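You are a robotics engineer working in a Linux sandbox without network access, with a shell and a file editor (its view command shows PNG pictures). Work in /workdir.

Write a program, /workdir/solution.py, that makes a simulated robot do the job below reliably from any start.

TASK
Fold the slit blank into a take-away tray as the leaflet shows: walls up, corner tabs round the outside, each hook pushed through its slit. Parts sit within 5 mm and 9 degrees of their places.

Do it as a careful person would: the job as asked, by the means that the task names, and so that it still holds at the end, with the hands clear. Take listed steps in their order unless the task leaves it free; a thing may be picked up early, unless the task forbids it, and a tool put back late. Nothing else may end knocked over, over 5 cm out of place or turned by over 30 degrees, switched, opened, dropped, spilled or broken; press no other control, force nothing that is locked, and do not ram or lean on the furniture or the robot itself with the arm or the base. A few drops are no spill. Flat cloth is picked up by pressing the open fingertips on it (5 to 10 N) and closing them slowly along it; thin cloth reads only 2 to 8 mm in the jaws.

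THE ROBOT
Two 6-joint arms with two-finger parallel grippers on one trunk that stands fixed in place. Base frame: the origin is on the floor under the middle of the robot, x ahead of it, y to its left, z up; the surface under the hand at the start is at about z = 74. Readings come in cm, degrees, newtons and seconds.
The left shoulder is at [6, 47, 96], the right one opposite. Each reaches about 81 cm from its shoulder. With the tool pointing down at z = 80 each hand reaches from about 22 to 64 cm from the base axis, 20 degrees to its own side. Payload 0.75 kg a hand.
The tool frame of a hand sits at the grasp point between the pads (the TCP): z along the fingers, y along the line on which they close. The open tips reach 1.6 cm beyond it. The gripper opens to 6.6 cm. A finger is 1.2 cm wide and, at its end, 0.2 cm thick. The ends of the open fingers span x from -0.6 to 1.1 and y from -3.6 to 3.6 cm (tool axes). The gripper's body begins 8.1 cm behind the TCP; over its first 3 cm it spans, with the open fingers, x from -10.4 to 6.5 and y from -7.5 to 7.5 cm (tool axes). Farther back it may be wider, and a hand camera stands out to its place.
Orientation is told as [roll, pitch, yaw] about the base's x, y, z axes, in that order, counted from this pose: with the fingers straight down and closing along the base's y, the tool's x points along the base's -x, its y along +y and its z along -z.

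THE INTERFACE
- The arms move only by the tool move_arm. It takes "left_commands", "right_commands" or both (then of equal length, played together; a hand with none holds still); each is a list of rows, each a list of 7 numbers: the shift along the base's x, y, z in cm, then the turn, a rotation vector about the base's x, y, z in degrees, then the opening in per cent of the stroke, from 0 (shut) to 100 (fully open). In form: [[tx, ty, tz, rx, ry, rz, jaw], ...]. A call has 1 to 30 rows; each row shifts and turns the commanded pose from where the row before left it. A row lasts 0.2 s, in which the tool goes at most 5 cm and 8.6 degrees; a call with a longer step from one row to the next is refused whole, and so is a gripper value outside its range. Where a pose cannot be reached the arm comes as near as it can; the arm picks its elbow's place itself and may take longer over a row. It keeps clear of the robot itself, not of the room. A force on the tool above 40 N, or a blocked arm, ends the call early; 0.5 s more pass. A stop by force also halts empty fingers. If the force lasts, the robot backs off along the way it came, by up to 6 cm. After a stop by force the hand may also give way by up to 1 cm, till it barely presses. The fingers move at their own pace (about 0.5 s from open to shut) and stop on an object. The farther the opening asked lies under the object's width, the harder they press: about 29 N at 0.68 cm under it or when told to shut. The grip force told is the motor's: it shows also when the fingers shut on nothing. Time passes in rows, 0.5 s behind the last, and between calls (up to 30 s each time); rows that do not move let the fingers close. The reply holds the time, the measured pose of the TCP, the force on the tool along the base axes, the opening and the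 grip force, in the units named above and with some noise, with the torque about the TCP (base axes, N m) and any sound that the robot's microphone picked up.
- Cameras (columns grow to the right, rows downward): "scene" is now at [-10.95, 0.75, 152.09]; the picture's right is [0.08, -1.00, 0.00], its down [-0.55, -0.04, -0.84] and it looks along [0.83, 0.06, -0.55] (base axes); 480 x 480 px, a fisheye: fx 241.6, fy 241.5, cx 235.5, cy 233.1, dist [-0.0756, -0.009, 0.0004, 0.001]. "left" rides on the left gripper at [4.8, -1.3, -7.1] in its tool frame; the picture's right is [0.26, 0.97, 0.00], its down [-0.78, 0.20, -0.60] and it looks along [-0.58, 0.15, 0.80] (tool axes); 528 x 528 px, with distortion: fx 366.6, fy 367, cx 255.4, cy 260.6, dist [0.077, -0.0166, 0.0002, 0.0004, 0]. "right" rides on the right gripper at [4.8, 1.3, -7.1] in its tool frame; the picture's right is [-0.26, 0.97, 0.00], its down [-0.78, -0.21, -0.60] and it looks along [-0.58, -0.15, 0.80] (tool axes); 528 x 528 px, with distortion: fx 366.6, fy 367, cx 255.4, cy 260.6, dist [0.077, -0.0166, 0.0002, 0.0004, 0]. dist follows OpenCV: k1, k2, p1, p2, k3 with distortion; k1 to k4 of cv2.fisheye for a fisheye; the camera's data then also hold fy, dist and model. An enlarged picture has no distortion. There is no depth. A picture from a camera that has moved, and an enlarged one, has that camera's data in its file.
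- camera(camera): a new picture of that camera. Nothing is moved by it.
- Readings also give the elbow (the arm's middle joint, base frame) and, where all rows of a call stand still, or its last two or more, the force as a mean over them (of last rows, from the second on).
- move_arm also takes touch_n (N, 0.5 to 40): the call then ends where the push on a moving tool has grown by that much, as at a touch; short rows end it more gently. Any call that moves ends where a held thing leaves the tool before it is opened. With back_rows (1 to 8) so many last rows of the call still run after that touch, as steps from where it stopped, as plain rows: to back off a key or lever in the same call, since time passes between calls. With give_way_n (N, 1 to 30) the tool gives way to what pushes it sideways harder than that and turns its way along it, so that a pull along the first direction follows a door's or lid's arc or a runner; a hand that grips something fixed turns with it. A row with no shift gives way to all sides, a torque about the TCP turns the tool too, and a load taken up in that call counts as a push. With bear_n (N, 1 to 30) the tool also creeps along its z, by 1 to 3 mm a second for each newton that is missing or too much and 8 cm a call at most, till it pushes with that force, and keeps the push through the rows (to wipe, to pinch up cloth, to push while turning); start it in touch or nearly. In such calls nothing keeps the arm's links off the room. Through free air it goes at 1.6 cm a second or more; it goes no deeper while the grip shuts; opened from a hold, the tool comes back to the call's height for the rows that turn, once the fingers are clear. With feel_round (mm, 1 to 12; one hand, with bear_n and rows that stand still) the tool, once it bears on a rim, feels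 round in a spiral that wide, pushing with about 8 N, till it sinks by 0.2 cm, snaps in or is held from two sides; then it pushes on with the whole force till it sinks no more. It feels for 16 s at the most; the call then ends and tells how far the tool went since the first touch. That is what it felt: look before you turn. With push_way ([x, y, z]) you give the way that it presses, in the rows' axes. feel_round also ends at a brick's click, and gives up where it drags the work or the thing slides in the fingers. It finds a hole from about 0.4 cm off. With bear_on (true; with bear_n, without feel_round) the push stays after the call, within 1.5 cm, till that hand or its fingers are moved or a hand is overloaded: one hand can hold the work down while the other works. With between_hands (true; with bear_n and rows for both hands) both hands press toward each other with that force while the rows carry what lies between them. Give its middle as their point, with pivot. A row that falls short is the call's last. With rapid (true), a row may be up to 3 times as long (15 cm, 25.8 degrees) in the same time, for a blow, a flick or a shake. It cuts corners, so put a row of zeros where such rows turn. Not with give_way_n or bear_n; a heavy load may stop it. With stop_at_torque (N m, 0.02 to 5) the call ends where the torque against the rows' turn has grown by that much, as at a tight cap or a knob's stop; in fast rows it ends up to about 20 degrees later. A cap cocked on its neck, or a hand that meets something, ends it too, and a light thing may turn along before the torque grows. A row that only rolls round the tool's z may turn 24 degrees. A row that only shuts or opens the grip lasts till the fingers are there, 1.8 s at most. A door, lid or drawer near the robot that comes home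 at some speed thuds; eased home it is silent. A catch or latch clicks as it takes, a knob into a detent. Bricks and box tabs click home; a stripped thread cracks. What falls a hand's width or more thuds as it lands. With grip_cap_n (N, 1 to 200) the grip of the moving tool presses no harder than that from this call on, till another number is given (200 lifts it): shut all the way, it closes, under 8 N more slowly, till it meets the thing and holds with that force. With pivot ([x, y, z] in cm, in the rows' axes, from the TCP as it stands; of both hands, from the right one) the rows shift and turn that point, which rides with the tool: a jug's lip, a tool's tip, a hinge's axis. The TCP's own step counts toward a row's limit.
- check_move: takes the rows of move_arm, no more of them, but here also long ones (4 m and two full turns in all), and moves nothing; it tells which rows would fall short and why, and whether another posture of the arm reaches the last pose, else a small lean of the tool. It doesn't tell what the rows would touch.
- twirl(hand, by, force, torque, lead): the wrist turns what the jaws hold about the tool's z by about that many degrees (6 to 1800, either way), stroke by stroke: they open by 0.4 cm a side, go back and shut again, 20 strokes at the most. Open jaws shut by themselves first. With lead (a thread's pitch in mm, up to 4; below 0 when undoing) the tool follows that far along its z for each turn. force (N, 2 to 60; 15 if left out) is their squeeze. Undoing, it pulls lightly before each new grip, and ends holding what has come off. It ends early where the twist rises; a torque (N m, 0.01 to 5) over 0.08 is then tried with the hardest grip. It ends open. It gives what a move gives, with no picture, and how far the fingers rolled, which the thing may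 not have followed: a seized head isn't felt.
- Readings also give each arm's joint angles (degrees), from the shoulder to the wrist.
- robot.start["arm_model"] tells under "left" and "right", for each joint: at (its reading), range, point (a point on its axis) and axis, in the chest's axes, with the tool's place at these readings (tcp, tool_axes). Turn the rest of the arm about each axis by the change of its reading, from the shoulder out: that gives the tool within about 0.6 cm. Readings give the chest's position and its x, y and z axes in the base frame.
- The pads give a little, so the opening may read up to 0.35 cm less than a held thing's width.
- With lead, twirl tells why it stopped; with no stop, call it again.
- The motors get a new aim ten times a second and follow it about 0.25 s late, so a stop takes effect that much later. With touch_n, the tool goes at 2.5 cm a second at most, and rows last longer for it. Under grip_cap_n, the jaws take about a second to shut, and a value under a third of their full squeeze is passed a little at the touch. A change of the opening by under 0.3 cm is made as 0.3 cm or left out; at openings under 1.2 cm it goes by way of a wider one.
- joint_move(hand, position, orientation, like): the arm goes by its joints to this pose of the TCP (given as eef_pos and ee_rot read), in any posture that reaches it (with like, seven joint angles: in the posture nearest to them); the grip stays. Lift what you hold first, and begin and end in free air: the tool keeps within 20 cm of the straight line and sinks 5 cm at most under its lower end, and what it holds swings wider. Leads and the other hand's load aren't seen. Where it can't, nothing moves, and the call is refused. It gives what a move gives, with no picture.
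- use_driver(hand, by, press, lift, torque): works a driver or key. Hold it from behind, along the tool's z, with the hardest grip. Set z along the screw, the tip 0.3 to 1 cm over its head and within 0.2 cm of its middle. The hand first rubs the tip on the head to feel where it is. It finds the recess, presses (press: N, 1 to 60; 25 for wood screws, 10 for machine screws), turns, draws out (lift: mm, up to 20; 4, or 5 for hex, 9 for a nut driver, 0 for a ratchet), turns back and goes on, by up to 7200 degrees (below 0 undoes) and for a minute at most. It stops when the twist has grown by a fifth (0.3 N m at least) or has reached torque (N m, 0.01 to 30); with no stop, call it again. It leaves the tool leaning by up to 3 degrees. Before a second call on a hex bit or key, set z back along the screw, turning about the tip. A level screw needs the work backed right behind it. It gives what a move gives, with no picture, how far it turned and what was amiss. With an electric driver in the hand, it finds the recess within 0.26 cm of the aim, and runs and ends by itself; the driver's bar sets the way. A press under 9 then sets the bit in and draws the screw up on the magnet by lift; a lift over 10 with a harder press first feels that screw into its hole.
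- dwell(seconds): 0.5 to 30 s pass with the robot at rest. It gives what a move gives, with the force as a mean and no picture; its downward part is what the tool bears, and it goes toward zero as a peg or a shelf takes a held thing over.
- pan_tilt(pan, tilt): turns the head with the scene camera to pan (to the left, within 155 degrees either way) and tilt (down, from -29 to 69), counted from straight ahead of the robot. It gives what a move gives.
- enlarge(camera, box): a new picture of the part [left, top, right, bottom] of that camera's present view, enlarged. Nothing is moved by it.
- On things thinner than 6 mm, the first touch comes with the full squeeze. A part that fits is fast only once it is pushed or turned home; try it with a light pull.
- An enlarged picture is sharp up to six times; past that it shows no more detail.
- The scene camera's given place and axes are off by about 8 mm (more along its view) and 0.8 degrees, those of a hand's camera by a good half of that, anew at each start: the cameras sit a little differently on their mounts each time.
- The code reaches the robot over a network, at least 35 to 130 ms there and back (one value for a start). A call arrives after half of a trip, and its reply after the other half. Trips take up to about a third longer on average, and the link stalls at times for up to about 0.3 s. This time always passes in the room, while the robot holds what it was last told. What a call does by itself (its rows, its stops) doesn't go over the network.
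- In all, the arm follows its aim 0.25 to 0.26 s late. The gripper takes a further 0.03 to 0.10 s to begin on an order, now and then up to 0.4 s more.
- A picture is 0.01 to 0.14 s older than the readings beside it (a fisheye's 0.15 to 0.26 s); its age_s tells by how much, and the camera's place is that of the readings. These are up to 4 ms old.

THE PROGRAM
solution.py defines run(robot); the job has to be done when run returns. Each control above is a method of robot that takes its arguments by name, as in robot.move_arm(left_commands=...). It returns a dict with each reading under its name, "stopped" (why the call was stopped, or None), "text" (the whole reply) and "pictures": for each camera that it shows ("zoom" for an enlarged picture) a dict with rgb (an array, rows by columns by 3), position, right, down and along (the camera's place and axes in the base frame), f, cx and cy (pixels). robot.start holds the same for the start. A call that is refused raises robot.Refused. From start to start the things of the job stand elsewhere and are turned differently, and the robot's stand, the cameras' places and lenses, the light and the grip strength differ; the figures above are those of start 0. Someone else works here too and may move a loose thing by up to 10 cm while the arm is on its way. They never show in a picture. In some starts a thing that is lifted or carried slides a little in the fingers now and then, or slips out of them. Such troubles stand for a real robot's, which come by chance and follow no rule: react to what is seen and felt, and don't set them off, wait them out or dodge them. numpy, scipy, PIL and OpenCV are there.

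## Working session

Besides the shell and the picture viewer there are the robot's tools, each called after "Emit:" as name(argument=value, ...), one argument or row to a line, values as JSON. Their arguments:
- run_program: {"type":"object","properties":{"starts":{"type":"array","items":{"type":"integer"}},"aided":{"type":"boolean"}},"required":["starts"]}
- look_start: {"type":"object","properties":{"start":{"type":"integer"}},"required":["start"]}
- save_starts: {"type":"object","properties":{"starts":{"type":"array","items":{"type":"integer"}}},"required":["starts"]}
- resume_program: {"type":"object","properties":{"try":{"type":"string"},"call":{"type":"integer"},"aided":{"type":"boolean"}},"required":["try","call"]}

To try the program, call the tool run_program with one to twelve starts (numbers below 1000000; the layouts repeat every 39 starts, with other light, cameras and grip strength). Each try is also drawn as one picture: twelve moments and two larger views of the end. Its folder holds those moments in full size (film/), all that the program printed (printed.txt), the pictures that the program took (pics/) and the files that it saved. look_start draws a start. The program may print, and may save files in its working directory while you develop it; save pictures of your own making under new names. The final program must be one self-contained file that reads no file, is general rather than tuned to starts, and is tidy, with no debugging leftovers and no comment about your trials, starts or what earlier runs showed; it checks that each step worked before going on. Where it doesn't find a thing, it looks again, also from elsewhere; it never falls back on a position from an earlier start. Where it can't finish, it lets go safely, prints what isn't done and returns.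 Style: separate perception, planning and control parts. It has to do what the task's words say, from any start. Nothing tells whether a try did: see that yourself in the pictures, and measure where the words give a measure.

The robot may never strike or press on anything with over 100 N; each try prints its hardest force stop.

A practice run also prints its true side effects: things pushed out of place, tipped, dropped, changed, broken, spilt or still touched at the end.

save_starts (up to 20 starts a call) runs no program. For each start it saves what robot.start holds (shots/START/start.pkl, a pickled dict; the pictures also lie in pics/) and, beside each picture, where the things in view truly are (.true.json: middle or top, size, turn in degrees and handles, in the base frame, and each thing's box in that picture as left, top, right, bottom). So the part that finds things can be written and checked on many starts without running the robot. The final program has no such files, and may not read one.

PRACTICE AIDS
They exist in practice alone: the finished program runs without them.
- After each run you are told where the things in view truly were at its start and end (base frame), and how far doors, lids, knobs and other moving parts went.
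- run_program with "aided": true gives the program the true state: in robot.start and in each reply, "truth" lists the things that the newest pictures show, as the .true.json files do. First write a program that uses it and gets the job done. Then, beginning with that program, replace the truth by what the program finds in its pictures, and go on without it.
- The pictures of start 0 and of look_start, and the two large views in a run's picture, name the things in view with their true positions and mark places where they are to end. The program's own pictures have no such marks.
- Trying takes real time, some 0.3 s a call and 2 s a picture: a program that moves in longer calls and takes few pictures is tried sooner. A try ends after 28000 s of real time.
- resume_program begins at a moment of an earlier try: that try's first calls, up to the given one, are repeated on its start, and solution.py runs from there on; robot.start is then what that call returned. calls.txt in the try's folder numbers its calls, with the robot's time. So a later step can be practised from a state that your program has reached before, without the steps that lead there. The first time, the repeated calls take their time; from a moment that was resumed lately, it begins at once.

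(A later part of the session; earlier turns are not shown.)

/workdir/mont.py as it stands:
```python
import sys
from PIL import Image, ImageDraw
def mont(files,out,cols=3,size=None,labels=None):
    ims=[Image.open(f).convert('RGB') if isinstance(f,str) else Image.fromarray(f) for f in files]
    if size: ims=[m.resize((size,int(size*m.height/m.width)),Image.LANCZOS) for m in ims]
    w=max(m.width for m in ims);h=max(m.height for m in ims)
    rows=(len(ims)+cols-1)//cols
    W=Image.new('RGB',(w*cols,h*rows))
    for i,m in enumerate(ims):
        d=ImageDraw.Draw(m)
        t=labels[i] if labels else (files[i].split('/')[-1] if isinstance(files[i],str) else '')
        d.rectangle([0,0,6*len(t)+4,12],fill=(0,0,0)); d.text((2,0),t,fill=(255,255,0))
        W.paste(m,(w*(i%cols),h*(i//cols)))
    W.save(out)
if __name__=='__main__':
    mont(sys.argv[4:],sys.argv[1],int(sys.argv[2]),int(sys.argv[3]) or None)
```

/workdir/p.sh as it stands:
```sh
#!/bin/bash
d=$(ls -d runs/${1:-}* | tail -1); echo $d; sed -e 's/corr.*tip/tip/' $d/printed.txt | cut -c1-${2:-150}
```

View /workdir/m0.png

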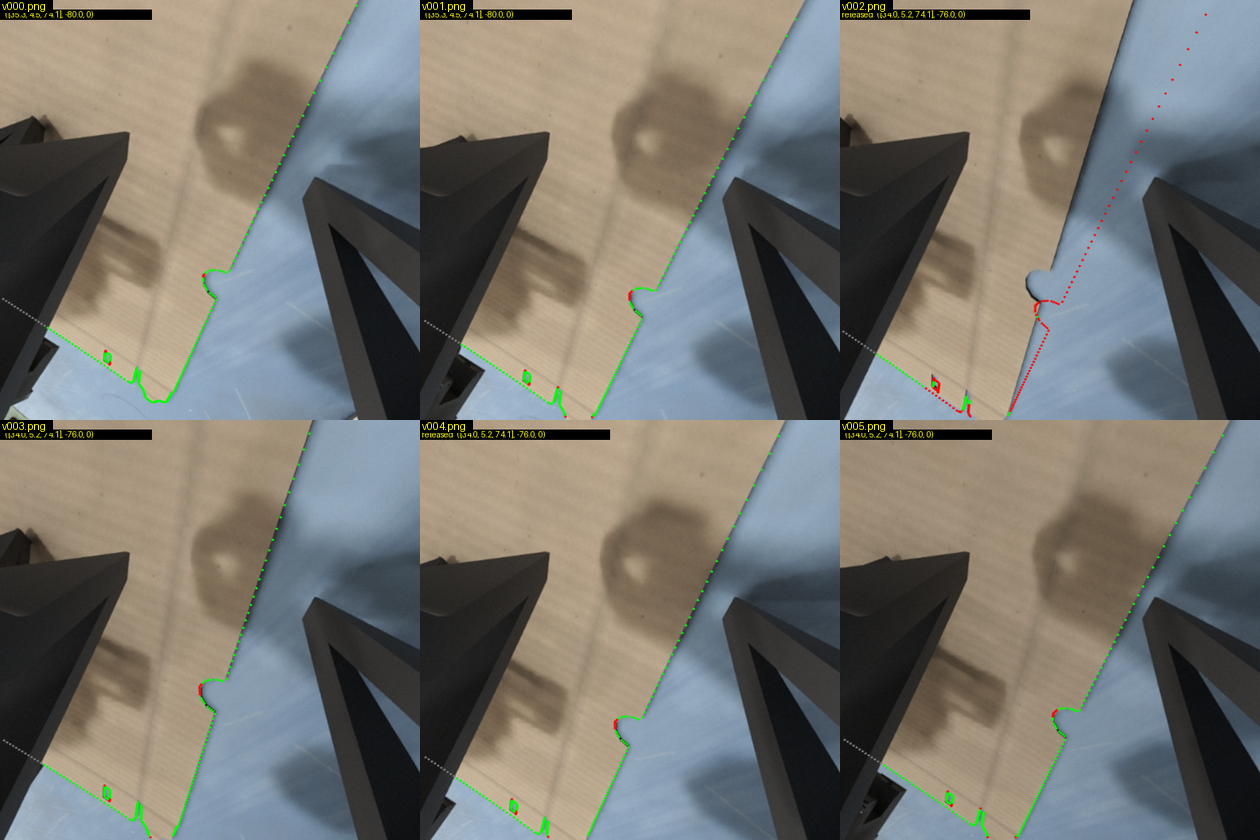

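```bash
cd /workdir; ./p.sh 027 130 | head -50; grep -n "grip_cap" runs/027*/solution.py | head; sed -n '/^def wall_lift/,/^def unhold/p' runs/027*/solution.py | head -30
```

```text
runs/027_start2
 right 97 0.98 tip [13.09  3.21  8.69]  ([35.3, 4.4, 74.1], -80.0, 0)
hold [-8.95  2.14  0.22] [ -8.2 -14.5   8.1]
hold [-8.84  2.1   0.19] [ 7.5 11.3  8.5]
== checkpoint held 8
 left 228 0.96 tip [-10.34  13.15   2.84]  ([35.3, 4.4, 74.1], -80.0, 0)
 left 185 0.93 tip [-11.    12.29   2.71]  ([35.3, 4.4, 74.1], -80.0, 0)
    over [4.11 0.42 0.13] w 6.61 [-2.64  1.76  3.8 ] 0.1
    down [ 4.14 -0.08  0.15] w 6.52 [-6.91  4.71  9.6 ] 0.1
    push [ 3.67 -0.08 -0.14] w 6.61 [ 21.88 -12.2   -1.6 ] 0.1
    shut [-0.8   1.41 -1.01] w 0.00 [ 4.55 -4.92 -2.5 ] 0.4
shut  ([34.7, 4.4, 74.1], -79.0, 0)
after left 187 0.77 tip [-10.72  13.32   5.64]  ([34.7, 4.4, 74.1], -79.0, 0)
== checkpoint lifted 24
936:    L.send({h:[s.arm.aim]*5},{h:[0]*5},grip_cap_n=cap);s.st('shut');L.look(h,'shut',fit=False)
953:    s.go(3.5,5,30,0,free=False);s.go(5,4,30,6.6,grip_cap_n=200);L.rest();L.look('left','after');L.check('lifted')
def wall_lift(L,h,flap,along,cam,a=30,cap=5,top=60,P=6):
    s=Hinge(L,h,flap,along,cam);r=3.79;w=6.59
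    s.go(r+1.5,6,a,w);s.go(r+1.5,1.6,a,w);L.rest();L.look(h)
    s.go(r+.4,.9,a,w);L.rest();L.look(h)
    s.go(r+.4,.5,a,w);s.st('over')
    s.go(r+.3,0,a,w,fz=-4,free=False,speed=.2);s.st('down');z0=s.tip()[1]
    s.go(r-.05,z0,a,w,fz=-4,fd=-P,free=False,speed=.1);s.st('push')
    L.send({h:[s.arm.aim]*5},{h:[0]*5},grip_cap_n=cap);s.st('shut');L.look(h,'shut',fit=False)
    for k in range(6):
        p=s.tip();t=np.degrees(np.arctan2(p[1]-z0,p[0]));w=s.arm.opening
        if t>top or np.hypot(p[0],p[1]-z0)<r-.5: break
        t2=t+15;s.arm.goal=s.arm.joints
        s.go(r*C(t2),z0+r*S(t2),a,w,fd=-P*C(t2),fz=-P*S(t2),jaw=0,free=False,speed=.25);s.st('lift %.0f'%t2);L.look(h,'lift',fit=False)
    return s
def unhold(L,h):
```

```bash
cd /workdir; ls; ls runs | tail -5; cat build.sh p.sh v.sh; wc -l src/*.py exp_common.py e1*.py
```

```text
build.sh
dev.py
e1.py
e10.py
e11.py
e12.py
e13.py
e2.py
e3.py
e4.py
e5.py
e6.py
e7.py
e8.py
e9.py
exp_common.py
exp_data.py
f1.py
f2.py
fit18.pkl
geo.py
lib.py
lib0.py
m0.png
mont.py
p.sh
pics
runs
shape.py
shots
solution.py
src
start0
t1.py
t2.py
t3.py
t4.py
t5.py
t6.py
t7.py
t8.py
t9.py
top.py
v.sh
030_start2
031_start2
032_start2
033_start2
034_start2
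#!/bin/bash
# usage: build.sh experiment.py
cat src/[a-z]_*.py > lib.py
cat lib.py "$@" > solution.py
#!/bin/bash
d=$(ls -d runs/${1:-}* | tail -1); echo $d; sed -e 's/corr.*tip/tip/' $d/printed.txt | cut -c1-${2:-150}
#!/bin/bash
# usage: v.sh rundir cols size [first last]
d=$(ls -d runs/$1* | tail -1); f=$(ls $d/v*.png | sed -n "${4:-1},${5:-999}p"); python3 mont.py m0.png $2 $3 $f
  148 src/a_geom.py
   69 src/b_blank.py
  107 src/c_cam.py
  231 src/d_fit.py
  200 src/e_ctrl.py
  363 exp_common.py
   24 e1.py
   35 e10.py
   12 e11.py
   27 e12.py
   12 e13.py
 1228 total
```

```bash
cd /workdir; cat src/a_geom.py src/b_blank.py src/c_cam.py
```

```text
import numpy as np
import cv2
from scipy.ndimage import map_coordinates
from scipy.spatial.transform import Rotation

HANDS = ("left", "right")
UP = np.array([0.0, 0.0, 1.0])


# ---------------------------------------------------------------- geometry

def vec(*values):
    return np.array(values, float)


def unit(v):
    return np.asarray(v, float) / np.linalg.norm(v)


def turn(axis, degrees):
    return cv2.Rodrigues(unit(axis) * np.radians(degrees))[0]


def from_rotvec(degrees):
    return cv2.Rodrigues(np.radians(np.asarray(degrees, float)))[0]


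def to_rotvec(R):
    return Rotation.from_matrix(R).as_rotvec(degrees=True)


def pose(R=None, p=(0, 0, 0)):
    T = np.eye(4)
    if R is not None:
        T[:3, :3] = R
    T[:3, 3] = p
    return T


def inverse(T):
    return pose(T[:3, :3].T, -T[:3, :3].T @ T[:3, 3])


def apply(T, points):
    return np.asarray(points, float) @ T[:3, :3].T + T[:3, 3]


def about(point, axis, degrees):
    """The turn about a line, as a pose."""
    R = turn(axis, degrees)
    return pose(R, point - R @ point)


def difference(A, B):
    """Shift (cm) and turn (degrees) that take pose B to pose A."""
    return np.r_[A[:3, 3] - B[:3, 3], to_rotvec(A[:3, :3] @ B[:3, :3].T)]


def nudged(T, step):
    return pose(from_rotvec(step[3:]) @ T[:3, :3], T[:3, 3] + step[:3])


def between(A, B, share):
    return nudged(A, difference(B, A) * share)


def wrap(degrees, period=360.0):
    return (degrees + period / 2) % period - period / 2


# ---------------------------------------------------------------- the robot's build

TOOL_DOWN = np.diag([-1.0, 1.0, -1.0])
STROKE = 6.6
TIP = vec(0.42, 0.0, 1.55)          # middle of the shut fingertips, tool frame
TIP_HALF_WIDTH, TIP_THICKNESS = 0.5, 0.16


def read_pose(reply, hand):
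    R = Rotation.from_euler("xyz", reply[hand + "_ee_rot"], degrees=True).as_matrix()
    return pose(R @ TOOL_DOWN, reply[hand + "_eef_pos"])


class Kinematics:
    """One arm: waist, shoulder, elbow and a three-joint wrist."""
    UPPER, OFFSET, FOREARM, HAND = 30.0, 6.0, 30.0, 20.0
    FLANGE = np.array([[0.0, 0, 1], [0, 1, 0], [-1, 0, 0]])

    def __init__(self, start, hand):
        model = start["arm_model"][hand]
        self.shoulder = vec(*model["point"][1]) + vec(0, 0, round(start["chest position"][2], 1))
        self.sense = np.sign(model["axis"][0][2])
        self.limits = np.delete(np.array(model["range"]), 2, axis=0)

    def chain(self, q):
        """Tool pose, and a point and the axis of each joint."""
        x, y = vec(1, 0, 0), vec(0, 1, 0)
        waist = turn(UP, self.sense * q[0])
        upper = waist @ turn(y, q[1])
        elbow = self.shoulder + upper @ vec(self.OFFSET, 0, self.UPPER)
        fore = upper @ turn(y, q[2] - 90)
        wrist = elbow + fore[:, 0] * self.FOREARM
        rolled = fore @ turn(x, self.sense * q[3])
        hand = rolled @ turn(y, q[4])
        R = hand @ turn(x, self.sense * q[5]) @ self.FLANGE
        points = np.array([self.shoulder, self.shoulder, elbow, wrist, wrist, wrist])
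        axes = np.array([self.sense * UP, waist[:, 1], waist[:, 1], self.sense * fore[:, 0],
                         rolled[:, 1], self.sense * hand[:, 0]])
        return pose(R, wrist + R[:, 2] * self.HAND), points, axes

    def forward(self, q):
        return self.chain(q)[0]

    def jacobian(self, q):
        """Shift (cm) and turn (degrees) of the tool for a degree of each joint."""
        T, points, axes = self.chain(q)
        return np.vstack([np.radians(np.cross(axes, T[:3, 3] - points)).T, axes.T])

    def solve(self, T, near=None):
        """Joint angles with the elbow up, or None beyond the arm's length."""
        w = T[:3, 3] - T[:3, 2] * self.HAND - self.shoulder
        upper, reach = np.hypot(self.UPPER, self.OFFSET), np.linalg.norm(w)
        if reach >= upper + self.FOREARM:
            return None
        lean = np.degrees(np.arctan2(self.OFFSET, self.UPPER))
        bend = np.degrees(np.arccos((reach**2 - upper**2 - self.FOREARM**2) / (2 * upper * self.FOREARM)))
        rise = np.degrees(np.arccos((reach**2 + upper**2 - self.FOREARM**2) / (2 * upper * reach)))
        heading = np.degrees(np.arctan2(w[1], w[0]))
        q1 = np.degrees(np.arctan2(np.hypot(w[0], w[1]), w[2])) - rise - lean
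        q2 = bend + lean
        W = (turn(UP, heading) @ turn((0, 1, 0), q1 + q2 - 90)).T @ T[:3, :3] @ self.FLANGE.T
        pitch = np.degrees(np.arccos(np.clip(W[0, 0], -1, 1)))
        roll = np.degrees(np.arctan2(W[1, 0], -W[2, 0]))
        spin = np.degrees(np.arctan2(W[0, 1], W[0, 2]))
        s = self.sense
        options = [vec(s * heading, q1, q2, s * roll, pitch, s * spin),
                   vec(s * heading, q1, q2, s * wrap(roll + 180), -pitch, s * wrap(spin + 180))]
        if near is None:
            return options[0]
        for q in options:
            q[[3, 5]] = near[[3, 5]] + wrap(q[[3, 5]] - near[[3, 5]])
        return min(options, key=lambda q: np.abs(q - near).sum())

    def margin(self, q):
        """Degrees left to the nearest joint limit or to the stretched arm."""
        if q is None:
            return -90.0
        return min((q - self.limits[:, 0]).min(), (self.limits[:, 1] - q).min(), q[2] - 22.0)


# ---------------------------------------------------------------- the blank
# Its own frame: x along the long side, y along the short side, z up from the table.

CARD = 0.16
END_CREASE, SIDE_CREASE, TAB_CREASE, HOOK_CREASE = 15.05, 10.9, 15.31, 18.51
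WALL, HOOK_LENGTH, HOOK_MIDDLE = 3.79, 1.1, 12.9
SLIT = (16.05, 18.09, 7.33, 8.02)
CORNERS = ((1, 1), (1, -1), (-1, 1), (-1, -1))


class Panel:
    """A flat piece of the blank, hinged to its parent; rings keep the card on their left."""

    def __init__(self, parent, crease, outward, rings, cut):
        self.parent, self.outward = parent, vec(*outward, 0)
        self.crease = vec(*crease, CARD / 2)
        self.axis = np.cross(self.outward, UP)
        self.rings = [np.array(ring, float) for ring in rings]
        self.cut = [(np.array(a, float), np.array(b, float)) for line in cut for a, b in zip(line, line[1:])]


def build_panels():
    def mirrored(line, sx, sy):
        line = [(sx * x, sy * y) for x, y in line]
        return line if sx * sy > 0 else line[::-1]

    e, s, t, h = END_CREASE, SIDE_CREASE, TAB_CREASE, HOOK_CREASE
    end_top, side_top = e + WALL, s + WALL
    end = [(e, -10.8), (end_top - 0.38, -10.8), (end_top, -10.42),
           (end_top, 10.42), (end_top - 0.38, 10.8), (e, 10.8)]
    x0, x1, y0, y1 = SLIT
    slit = [(x0, y0), (x0, y1), (x1, y1), (x1, y0), (x0, y0)]
    slits = [slit, mirrored(slit, 1, -1)]
    notch = [(1.27 * np.cos(a), side_top - 1.27 * np.sin(a)) for a in np.linspace(0, np.pi, 7)]
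    rim = [(t, side_top)] + notch + [(-t, side_top)]
    tab_low = [(t, 11.18), (17.77, 11.42), (h, 12.06)]
    tab_high = [(h, 13.7), (17.77, 14.46), (t, 14.58)]
    hook = [(h, 12.06), (h + HOOK_LENGTH, 12.49), (h + HOOK_LENGTH, 13.3), (h, 13.7)]

    panels = {"base": Panel(None, (0, 0), (1, 0), [[(e, -s), (e, s), (-e, s), (-e, -s)]], [])}
    for k in (1, -1):
        lines = [mirrored(line, k, 1) for line in [end] + slits]
        panels["end", k] = Panel("base", (k * e, 0), (k, 0), lines, lines)
    for k in (1, -1):
        panels["side", k] = Panel("base", (0, k * s), (0, k), [mirrored([(e, s)] + rim + [(-e, s)], 1, k)],
                                  [mirrored(rim, 1, k)])
    for sx, sy in CORNERS:
        panels["tab", sx, sy] = Panel(("side", sy), (sx * t, sy * HOOK_MIDDLE), (sx, 0),
                                      [mirrored(tab_low + tab_high, sx, sy)],
                                      [mirrored(tab_low, sx, sy), mirrored(tab_high, sx, sy)])
    for sx, sy in CORNERS:
        line = mirrored(hook, sx, sy)
        panels["hook", sx, sy] = Panel(("tab", sx, sy), (sx * h, sy * HOOK_MIDDLE), (sx, 0), [line], [line])
    return panels


PANELS = build_panels()
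FLAPS = [name for name in PANELS if name != "base"]


def fold(angles):
    """Where each panel has got to from the flat, for these crease angles (in the order of FLAPS)."""
    frames = {"base": np.eye(4)}
    for name, angle in zip(FLAPS, angles):
        panel = PANELS[name]
        frames[name] = frames[panel.parent] @ about(panel.crease, panel.axis, angle)
    return frames


# ---------------------------------------------------------------- perception: pictures

class Picture:
    def __init__(self, data):
        self.rgb = np.asarray(data["rgb"])
        self.size = self.rgb.shape[0]
        u, _, v = np.linalg.svd(np.column_stack([data["right"], data["down"], data["along"]]))
        self.pose = pose(u @ v, data["position"])
        self.focal = vec(data["f"], data.get("fy", data["f"]))
        self.centre = vec(data["cx"], data["cy"])
        self.model, self.dist = data.get("model"), data.get("dist")
        smooth = cv2.GaussianBlur(self.rgb.astype(np.float32), (0, 0), 0.7)
        self.grey = smooth.mean(axis=2)
        self.brown = (smooth[..., 0] - smooth[..., 2]) / (smooth.sum(axis=2) + 40)

    def pixels(self, X):
        """Pixels of points given in the camera's frame; points outside its cone land far off."""
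        depth = np.maximum(X[:, 2], 1e-3)
        x = X[:, :2] / depth[:, None]
        r = np.linalg.norm(x, axis=1) + 1e-9
        d = self.dist
        if self.model == "fisheye":
            a = np.arctan(r)
            x = x * (a * (1 + d[0] * a**2 + d[1] * a**4 + d[2] * a**6 + d[3] * a**8) / r)[:, None]
        elif self.model is not None:
            a, b, r2 = x[:, 0], x[:, 1], np.minimum(r, 1.5)**2
            k = 1 + d[0] * r2 + d[1] * r2**2 + d[4] * r2**3
            x = np.c_[a * k + 2 * d[2] * a * b + d[3] * (r2 + 2 * a * a),
                      b * k + d[2] * (r2 + 2 * b * b) + 2 * d[3] * a * b]
        return np.clip(x * self.focal + self.centre, -1e4, 1e4)

    def inside(self, uv, border=4):
        return ((uv > border) & (uv < self.size - 1 - border)).all(axis=-1)


def sample(image, uv):
    return map_coordinates(image, [uv[..., 1], uv[..., 0]], order=1, mode="nearest")


def best_step(score, offsets):
    """Sub-pixel place and height of each row's highest value."""
    k = np.clip(score.argmax(axis=1), 1, score.shape[1] - 2)
    rows = np.arange(len(k))
    a, b, c = score[rows, k - 1], score[rows, k], score[rows, k + 1]
    shift = np.clip(0.5 * (a - c) / np.minimum(a - 2 * b + c, -1e-9), -1, 1)
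    return offsets[k] + shift * (offsets[1] - offsets[0]), b


def steps_along(image, uv, normal, reach):
    """How much the image falls along each normal, at every half pixel within reach."""
    offsets = np.arange(-np.ceil(reach) - 1, np.ceil(reach) + 1.01, 0.5)
    profile = sample(image, uv[:, None] + offsets[None, :, None] * normal[:, None])
    return profile[:, :-4] - profile[:, 4:], offsets[2:-2]


def finger_outline(opening):
    """Points and tangents of both fingertips' outline as the hand's camera sees it (tool frame)."""
    points, tangents = [], []
    for side in (1, -1):
        y = opening / 2 - 0.025
        outer = vec(TIP[0] + TIP_HALF_WIDTH, side * (y + TIP_THICKNESS), TIP[2])
        near = vec(TIP[0] + TIP_HALF_WIDTH, side * y, TIP[2])
        far = vec(TIP[0] - TIP_HALF_WIDTH, side * y, TIP[2])
        for a, b, shares in ((outer + 2.5 * vec(0.2, side * 0.433, -1), outer, np.linspace(0.04, 0.96, 16)),
                             (near, far, np.linspace(0.12, 0.88, 10)),
                             (far, far + 3 * vec(-0.35, side * 0.094, -1), np.linspace(0.04, 0.96, 16))):
            points.append(a + shares[:, None] * (b - a))
            tangents.append(np.tile(unit(b - a) * side, (len(shares), 1)))
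    return np.vstack(points), np.vstack(tangents)


def find_camera_mount(picture, mount, opening):
    """The hand camera's true place on the tool, from the outline of its open fingers; None if unseen."""
    points, tangents = finger_outline(opening)

    def seen(step, at=points):
        return picture.pixels(apply(inverse(nudged(mount, step)), at))

    def normals(step):
        along = seen(step, points + 0.01 * tangents) - seen(step)
        return np.c_[-along[:, 1], along[:, 0]] / np.linalg.norm(along, axis=1)[:, None]

    dark = np.minimum(cv2.GaussianBlur(picture.grey, (0, 0), 2), 90)
    normal = normals(np.zeros(6))

    def contrast(step):
        uv = seen(step)
        return (sample(dark, uv + 4 * normal) - sample(dark, uv - 4 * normal)).mean()

    R = mount[:3, :3]
    across = np.arange(-1.6, 1.61, 0.12)
    step = max((np.r_[R @ vec(x, y, z), 0, 0, 0] for z in np.arange(-1.5, 1.51, 0.5) for x in across for y in across),
               key=contrast)
    prior = np.diag(1 / vec(0.5, 0.5, 0.5, 0.3, 0.3, 0.3)**2) * 0.25
    for reach in (12, 8, 5, 3, 3):
        uv, normal = seen(step), normals(step)
        offset, height = best_step(*steps_along(-picture.grey, uv, normal, reach))
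        J = np.column_stack([((seen(step + 0.01 * e) - uv) * normal).sum(axis=1) / 0.01 for e in np.eye(6)])
        change = np.zeros(6)
        for _ in range(5):
            weight = (height > 10) / (1 + ((offset - J @ change) / (reach / 5))**2)
            change = np.linalg.solve((J.T * weight) @ J + prior, (J.T * weight) @ offset - prior @ step)
        step = step + change
    matched = ((height > 10) & (np.abs(offset) < 1)).reshape(2, -1).mean(axis=1)
    return nudged(mount, step) if matched.min() > 0.7 else None
```

```bash
cd /workdir; cat src/e_ctrl.py
```

```text
# ---------------------------------------------------------------- control

class Trouble(Exception):
    """A step could not be done."""


class Arm:
    """One arm's readings and command, with the sag and the play that lie between the two."""
    SAG = vec(0, 1.19, 1.2, 4, 4, 4)                    # degrees per metre of lever
    PLAY = vec(0.16, 0.25, 0.39, 0.16, 0.16, 0.12)      # degrees, without load
    PLAY_BY_LOAD = vec(0, 0.65, 0, 0, 0, 0)             # degrees per metre of lever
    STIFFNESS = vec(1.1, 4.2, 4.2, 3.0, 3.0, 3.0)       # N m per degree
    STILL = vec(0.04, 0.06, 0.06, 0.05, 0.05, 0.1)      # degrees: a smaller step is left out

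    def __init__(self, start, hand):
        self.hand, self.kinematics = hand, Kinematics(start, hand)
        self.joints = np.delete(start[hand + "_joint angles"], 2)
        self.read(start)
        self.goal = self.joints.copy()
        self.aim = self.joints + self.SAG * self.levers(self.joints) + vec(0, 0.27, 0, 0, 0, 0)
        self.heading, self.load = np.zeros(6), np.zeros(6)
        self.jaw = 100.0

    def read(self, reply):
        self.pose = read_pose(reply, self.hand)
        told = np.delete(reply[self.hand + "_joint angles"], 2)
        solved = self.kinematics.solve(self.pose, told)
        self.joints = told if solved is None or np.abs(solved - told).max() > 1.5 else solved
        self.opening = reply[self.hand + "_opening"]
        self.force = np.array(reply[self.hand + "_wrist_force"])

    def levers(self, joints):
        """The levers (m) at which the weights of the upper arm, the forearm and the hand hang on each joint."""
        T, points, axes = self.kinematics.chain(joints)
        rise = [np.cross(axes, p - points)[:, 2] / 100 for p in (points[2], points[3], T[:3, 3])]
        return rise[0] * (np.arange(6) < 2) + rise[1] * (np.arange(6) < 3) + 0.5 * rise[2]

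    def load_for(self, force, point):
        """By how much the aims must lie beyond the joints for this point of the tool to push with this force."""
        T, points, axes = self.kinematics.chain(self.joints)
        return np.cross(axes, apply(T, point) - points) @ force / 100 / self.STIFFNESS

    def aims_for(self, path, load, free):
        """Joint aims that lead the joints through these angles in spite of their sag and play."""
        aims, at = [], self.joints if free else self.goal
        loaded = (np.abs(load) > 0.5 * self.PLAY) & (np.arange(6) != 1)
        growing = np.abs(load) > np.abs(self.load) + 0.2 * self.PLAY
        self.heading = np.where(loaded & growing, np.sign(load), self.heading)
        for k, joints in enumerate(path):
            against = loaded & ((joints - at) * load < 0) & (self.heading * load > 0)
            moving = np.abs(joints - at) > np.where(against, 0.6 * self.PLAY, self.STILL)
            self.heading = np.where(moving, np.sign(joints - at), self.heading)
            at = np.where(moving, joints, at)
            levers = self.levers(at)
            aims.append(at + self.SAG * levers + self.heading * (self.PLAY + self.PLAY_BY_LOAD * np.abs(levers))
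                        + self.load + (load - self.load) * (k + 1) / len(path))
        self.load, self.goal = load, at
        return aims

    def aim_at(self, joints, load, heading):
        levers = self.levers(joints)
        self.goal, self.load, self.heading = joints, load, heading
        return joints + self.SAG * levers + heading * (self.PLAY + self.PLAY_BY_LOAD * np.abs(levers)) + load

    def learn(self, before, gain=0.5):
        """After a move that nothing held up: where a joint came to rest tells where its aim truly lies."""
        moved = np.abs(self.joints - before) > 2 * self.STILL
        short = (self.goal - self.joints) * self.heading > 0
        self.aim = self.aim + gain * np.clip(self.joints - self.goal, -1, 1) * (moved | short)


class Rig:
    """Moves the hands to true poses, as far as the belief knows the readings' errors."""

    def __init__(self, robot):
        self.robot = robot
        self.arms = {hand: Arm(robot.start, hand) for hand in HANDS}
        self.belief = Belief({hand: arm.kinematics for hand, arm in self.arms.items()})
        self.reply = robot.start
        self.sounds = []

    def tool(self, hand):
        return self.belief.tool(hand, self.arms[hand].joints)

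    def joints_for(self, hand, T, near=None):
        arm = self.arms[hand]
        joints = arm.kinematics.solve(T, arm.joints if near is None else near)
        if joints is None:
            raise Trouble("the %s hand cannot reach" % hand)
        return joints - self.belief.x[self.belief.ERRORS[hand]]

    def take(self, reply):
        self.reply = reply
        for arm in self.arms.values():
            arm.read(reply)
        return reply

    def rows(self, hand, aims, jaws):
        arm = self.arms[hand]
        poses = [arm.kinematics.forward(q) for q in [arm.aim] + aims]
        return [[*map(float, difference(b, a)), float(jaw)] for a, b, jaw in zip(poses, poses[1:], jaws)]

    def split(self, aims, jaws):
        """The same aims with others put in where a step is too long for one row."""
        steps = np.array([[max(np.linalg.norm(row[:3]) / 4.0, np.linalg.norm(row[3:6]) / 7.5)
                           for row in self.rows(hand, aims[hand], jaws[hand])] for hand in aims])
        counts = np.maximum(1, np.ceil(steps.max(axis=0))).astype(int)
        finer = {hand: [a + (b - a) * (k + 1) / n for a, b, n in zip([self.arms[hand].aim] + path, path, counts)
                        for k in range(n)] for hand, path in aims.items()}
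        return finer, {hand: list(np.repeat(jaws[hand], counts)) for hand in aims}

    def send(self, aims, jaws, **options):
        """Plays joint aims (lists of equal length by hand); tells whether they ran to their end."""
        aims, jaws = self.split(aims, jaws)
        count = len(next(iter(aims.values())))
        for first in range(0, count, 30):
            part = slice(first, first + 30)
            commands = {hand + "_commands": self.rows(hand, aims[hand][part], jaws[hand][part]) for hand in aims}
            reply = self.take(self.robot.move_arm(**commands, **options))
            cut = bool(reply["stopped"]) or "out of reach" in reply["text"]
            for hand in aims:
                arm = self.arms[hand]
                arm.aim, arm.jaw = aims[hand][part][-1], jaws[hand][part][-1]
                if cut:
                    arm.aim, arm.goal, arm.load = arm.joints.copy(), arm.joints.copy(), np.zeros(6)
            if cut:
                print("CUT", reply["stopped"], [l for l in reply["text"].split("\n") if "reach" in l])
                return False
        return True

    def follow(self, hand, poses, opening=None, speed=2.5, spin=6.0, free=True, force=(0, 0, 0), point=TIP, **options):
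        """Leads the tool through these poses, at most so many cm and degrees a row."""
        arm = self.arms[hand]
        at, path = self.tool(hand) if free else self.belief.tool(hand, arm.goal), []
        for T in poses:
            d = difference(T, at)
            count = int(max(1, np.ceil(np.linalg.norm(d[:3]) / speed), np.ceil(np.linalg.norm(d[3:]) / spin)))
            for k in range(1, count + 1):
                path.append(self.joints_for(hand, between(at, T, k / count), path[-1] if path else None))
            at = T
        jaw = arm.jaw if opening is None else np.clip(100 * opening / STROKE, 0, 100)
        before = arm.joints
        done = self.send({hand: arm.aims_for(path, arm.load_for(force, point), free)}, {hand: [jaw] * len(path)}, **options)
        if done and free:
            arm.learn(before)
        return done

    def settle(self, hand, T, within=0.08, tries=5, **options):
        for _ in range(tries):
            self.follow(hand, [T], **options)
            miss = apply(self.tool(hand), TIP) - apply(T, TIP)
            if np.linalg.norm(miss) < within:
                break
        return miss

    def lean(self, hand, force, point=TIP, driving=(1,), travel=0.0, rows=3, **options):
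        """Pushes with this force from where the tool is; the driving joints first go on by travel (cm)."""
        arm = self.arms[hand]
        load = arm.load_for(force, point)
        heading = np.sign(load) * np.isin(np.arange(6), driving)
        rate = np.radians(np.abs(load) * arm.STIFFNESS * 100 / np.linalg.norm(force))
        joints = arm.joints + heading * travel / max(1e-6, np.abs(heading) @ rate)
        start, aim = arm.aim, arm.aim_at(joints, load, heading)
        return self.send({hand: [start + (aim - start) * (k + 1) / rows for k in range(rows)]},
                         {hand: [arm.jaw] * rows}, **options)

    def creep(self, hand, point, spots, forces):
        """Leads a point of the tool through these spots by waist and wrist alone, which have little play."""
        arm = self.arms[hand]
        joints, heading, aims = arm.joints.copy(), arm.heading * vec(1, 0, 0, 1, 1, 1), []
        light = [0, 3, 4, 5]
        for spot, force in zip(spots, forces):
            before = joints.copy()
            for _ in range(2):
                T, points, axes = arm.kinematics.chain(joints + self.belief.x[self.belief.ERRORS[hand]])
                J = np.radians(np.cross(axes, apply(T, point) - points))[light]
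                joints[light] += np.linalg.lstsq(np.vstack([J.T, 0.002 * axes[light].T]),
                                                 np.r_[spot - apply(T, point), 0, 0, 0], rcond=None)[0]
            load = arm.load_for(force, point)
            heading = np.where(np.abs(joints - before) > 0.02, np.sign(joints - before), heading)
            heading[0] = np.sign(load[0]) if abs(load[0]) > arm.PLAY[0] else heading[0]
            aims.append(arm.aim_at(joints.copy(), load, heading))
        return self.send({hand: aims}, {hand: [arm.jaw] * len(aims)})

    def shift(self, hand, step, count=1, **options):
        """Shifts the command itself, without regard to play: for pressing and letting up."""
        arm = self.arms[hand]
        T = arm.kinematics.forward(arm.aim)
        aims = [arm.kinematics.solve(nudged(T, np.r_[np.asarray(step) * k / count, 0, 0, 0]), arm.aim)
                for k in range(1, count + 1)]
        return self.send({hand: aims}, {hand: [arm.jaw] * count}, **options)

    def grip(self, hand, opening, **options):
        arm = self.arms[hand]
        return self.send({hand: [arm.aim]}, {hand: [float(np.clip(100 * opening / STROKE, 0, 100))]}, **options)

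    def rest(self, seconds=0.5):
        self.take(self.robot.dwell(seconds=seconds))
```

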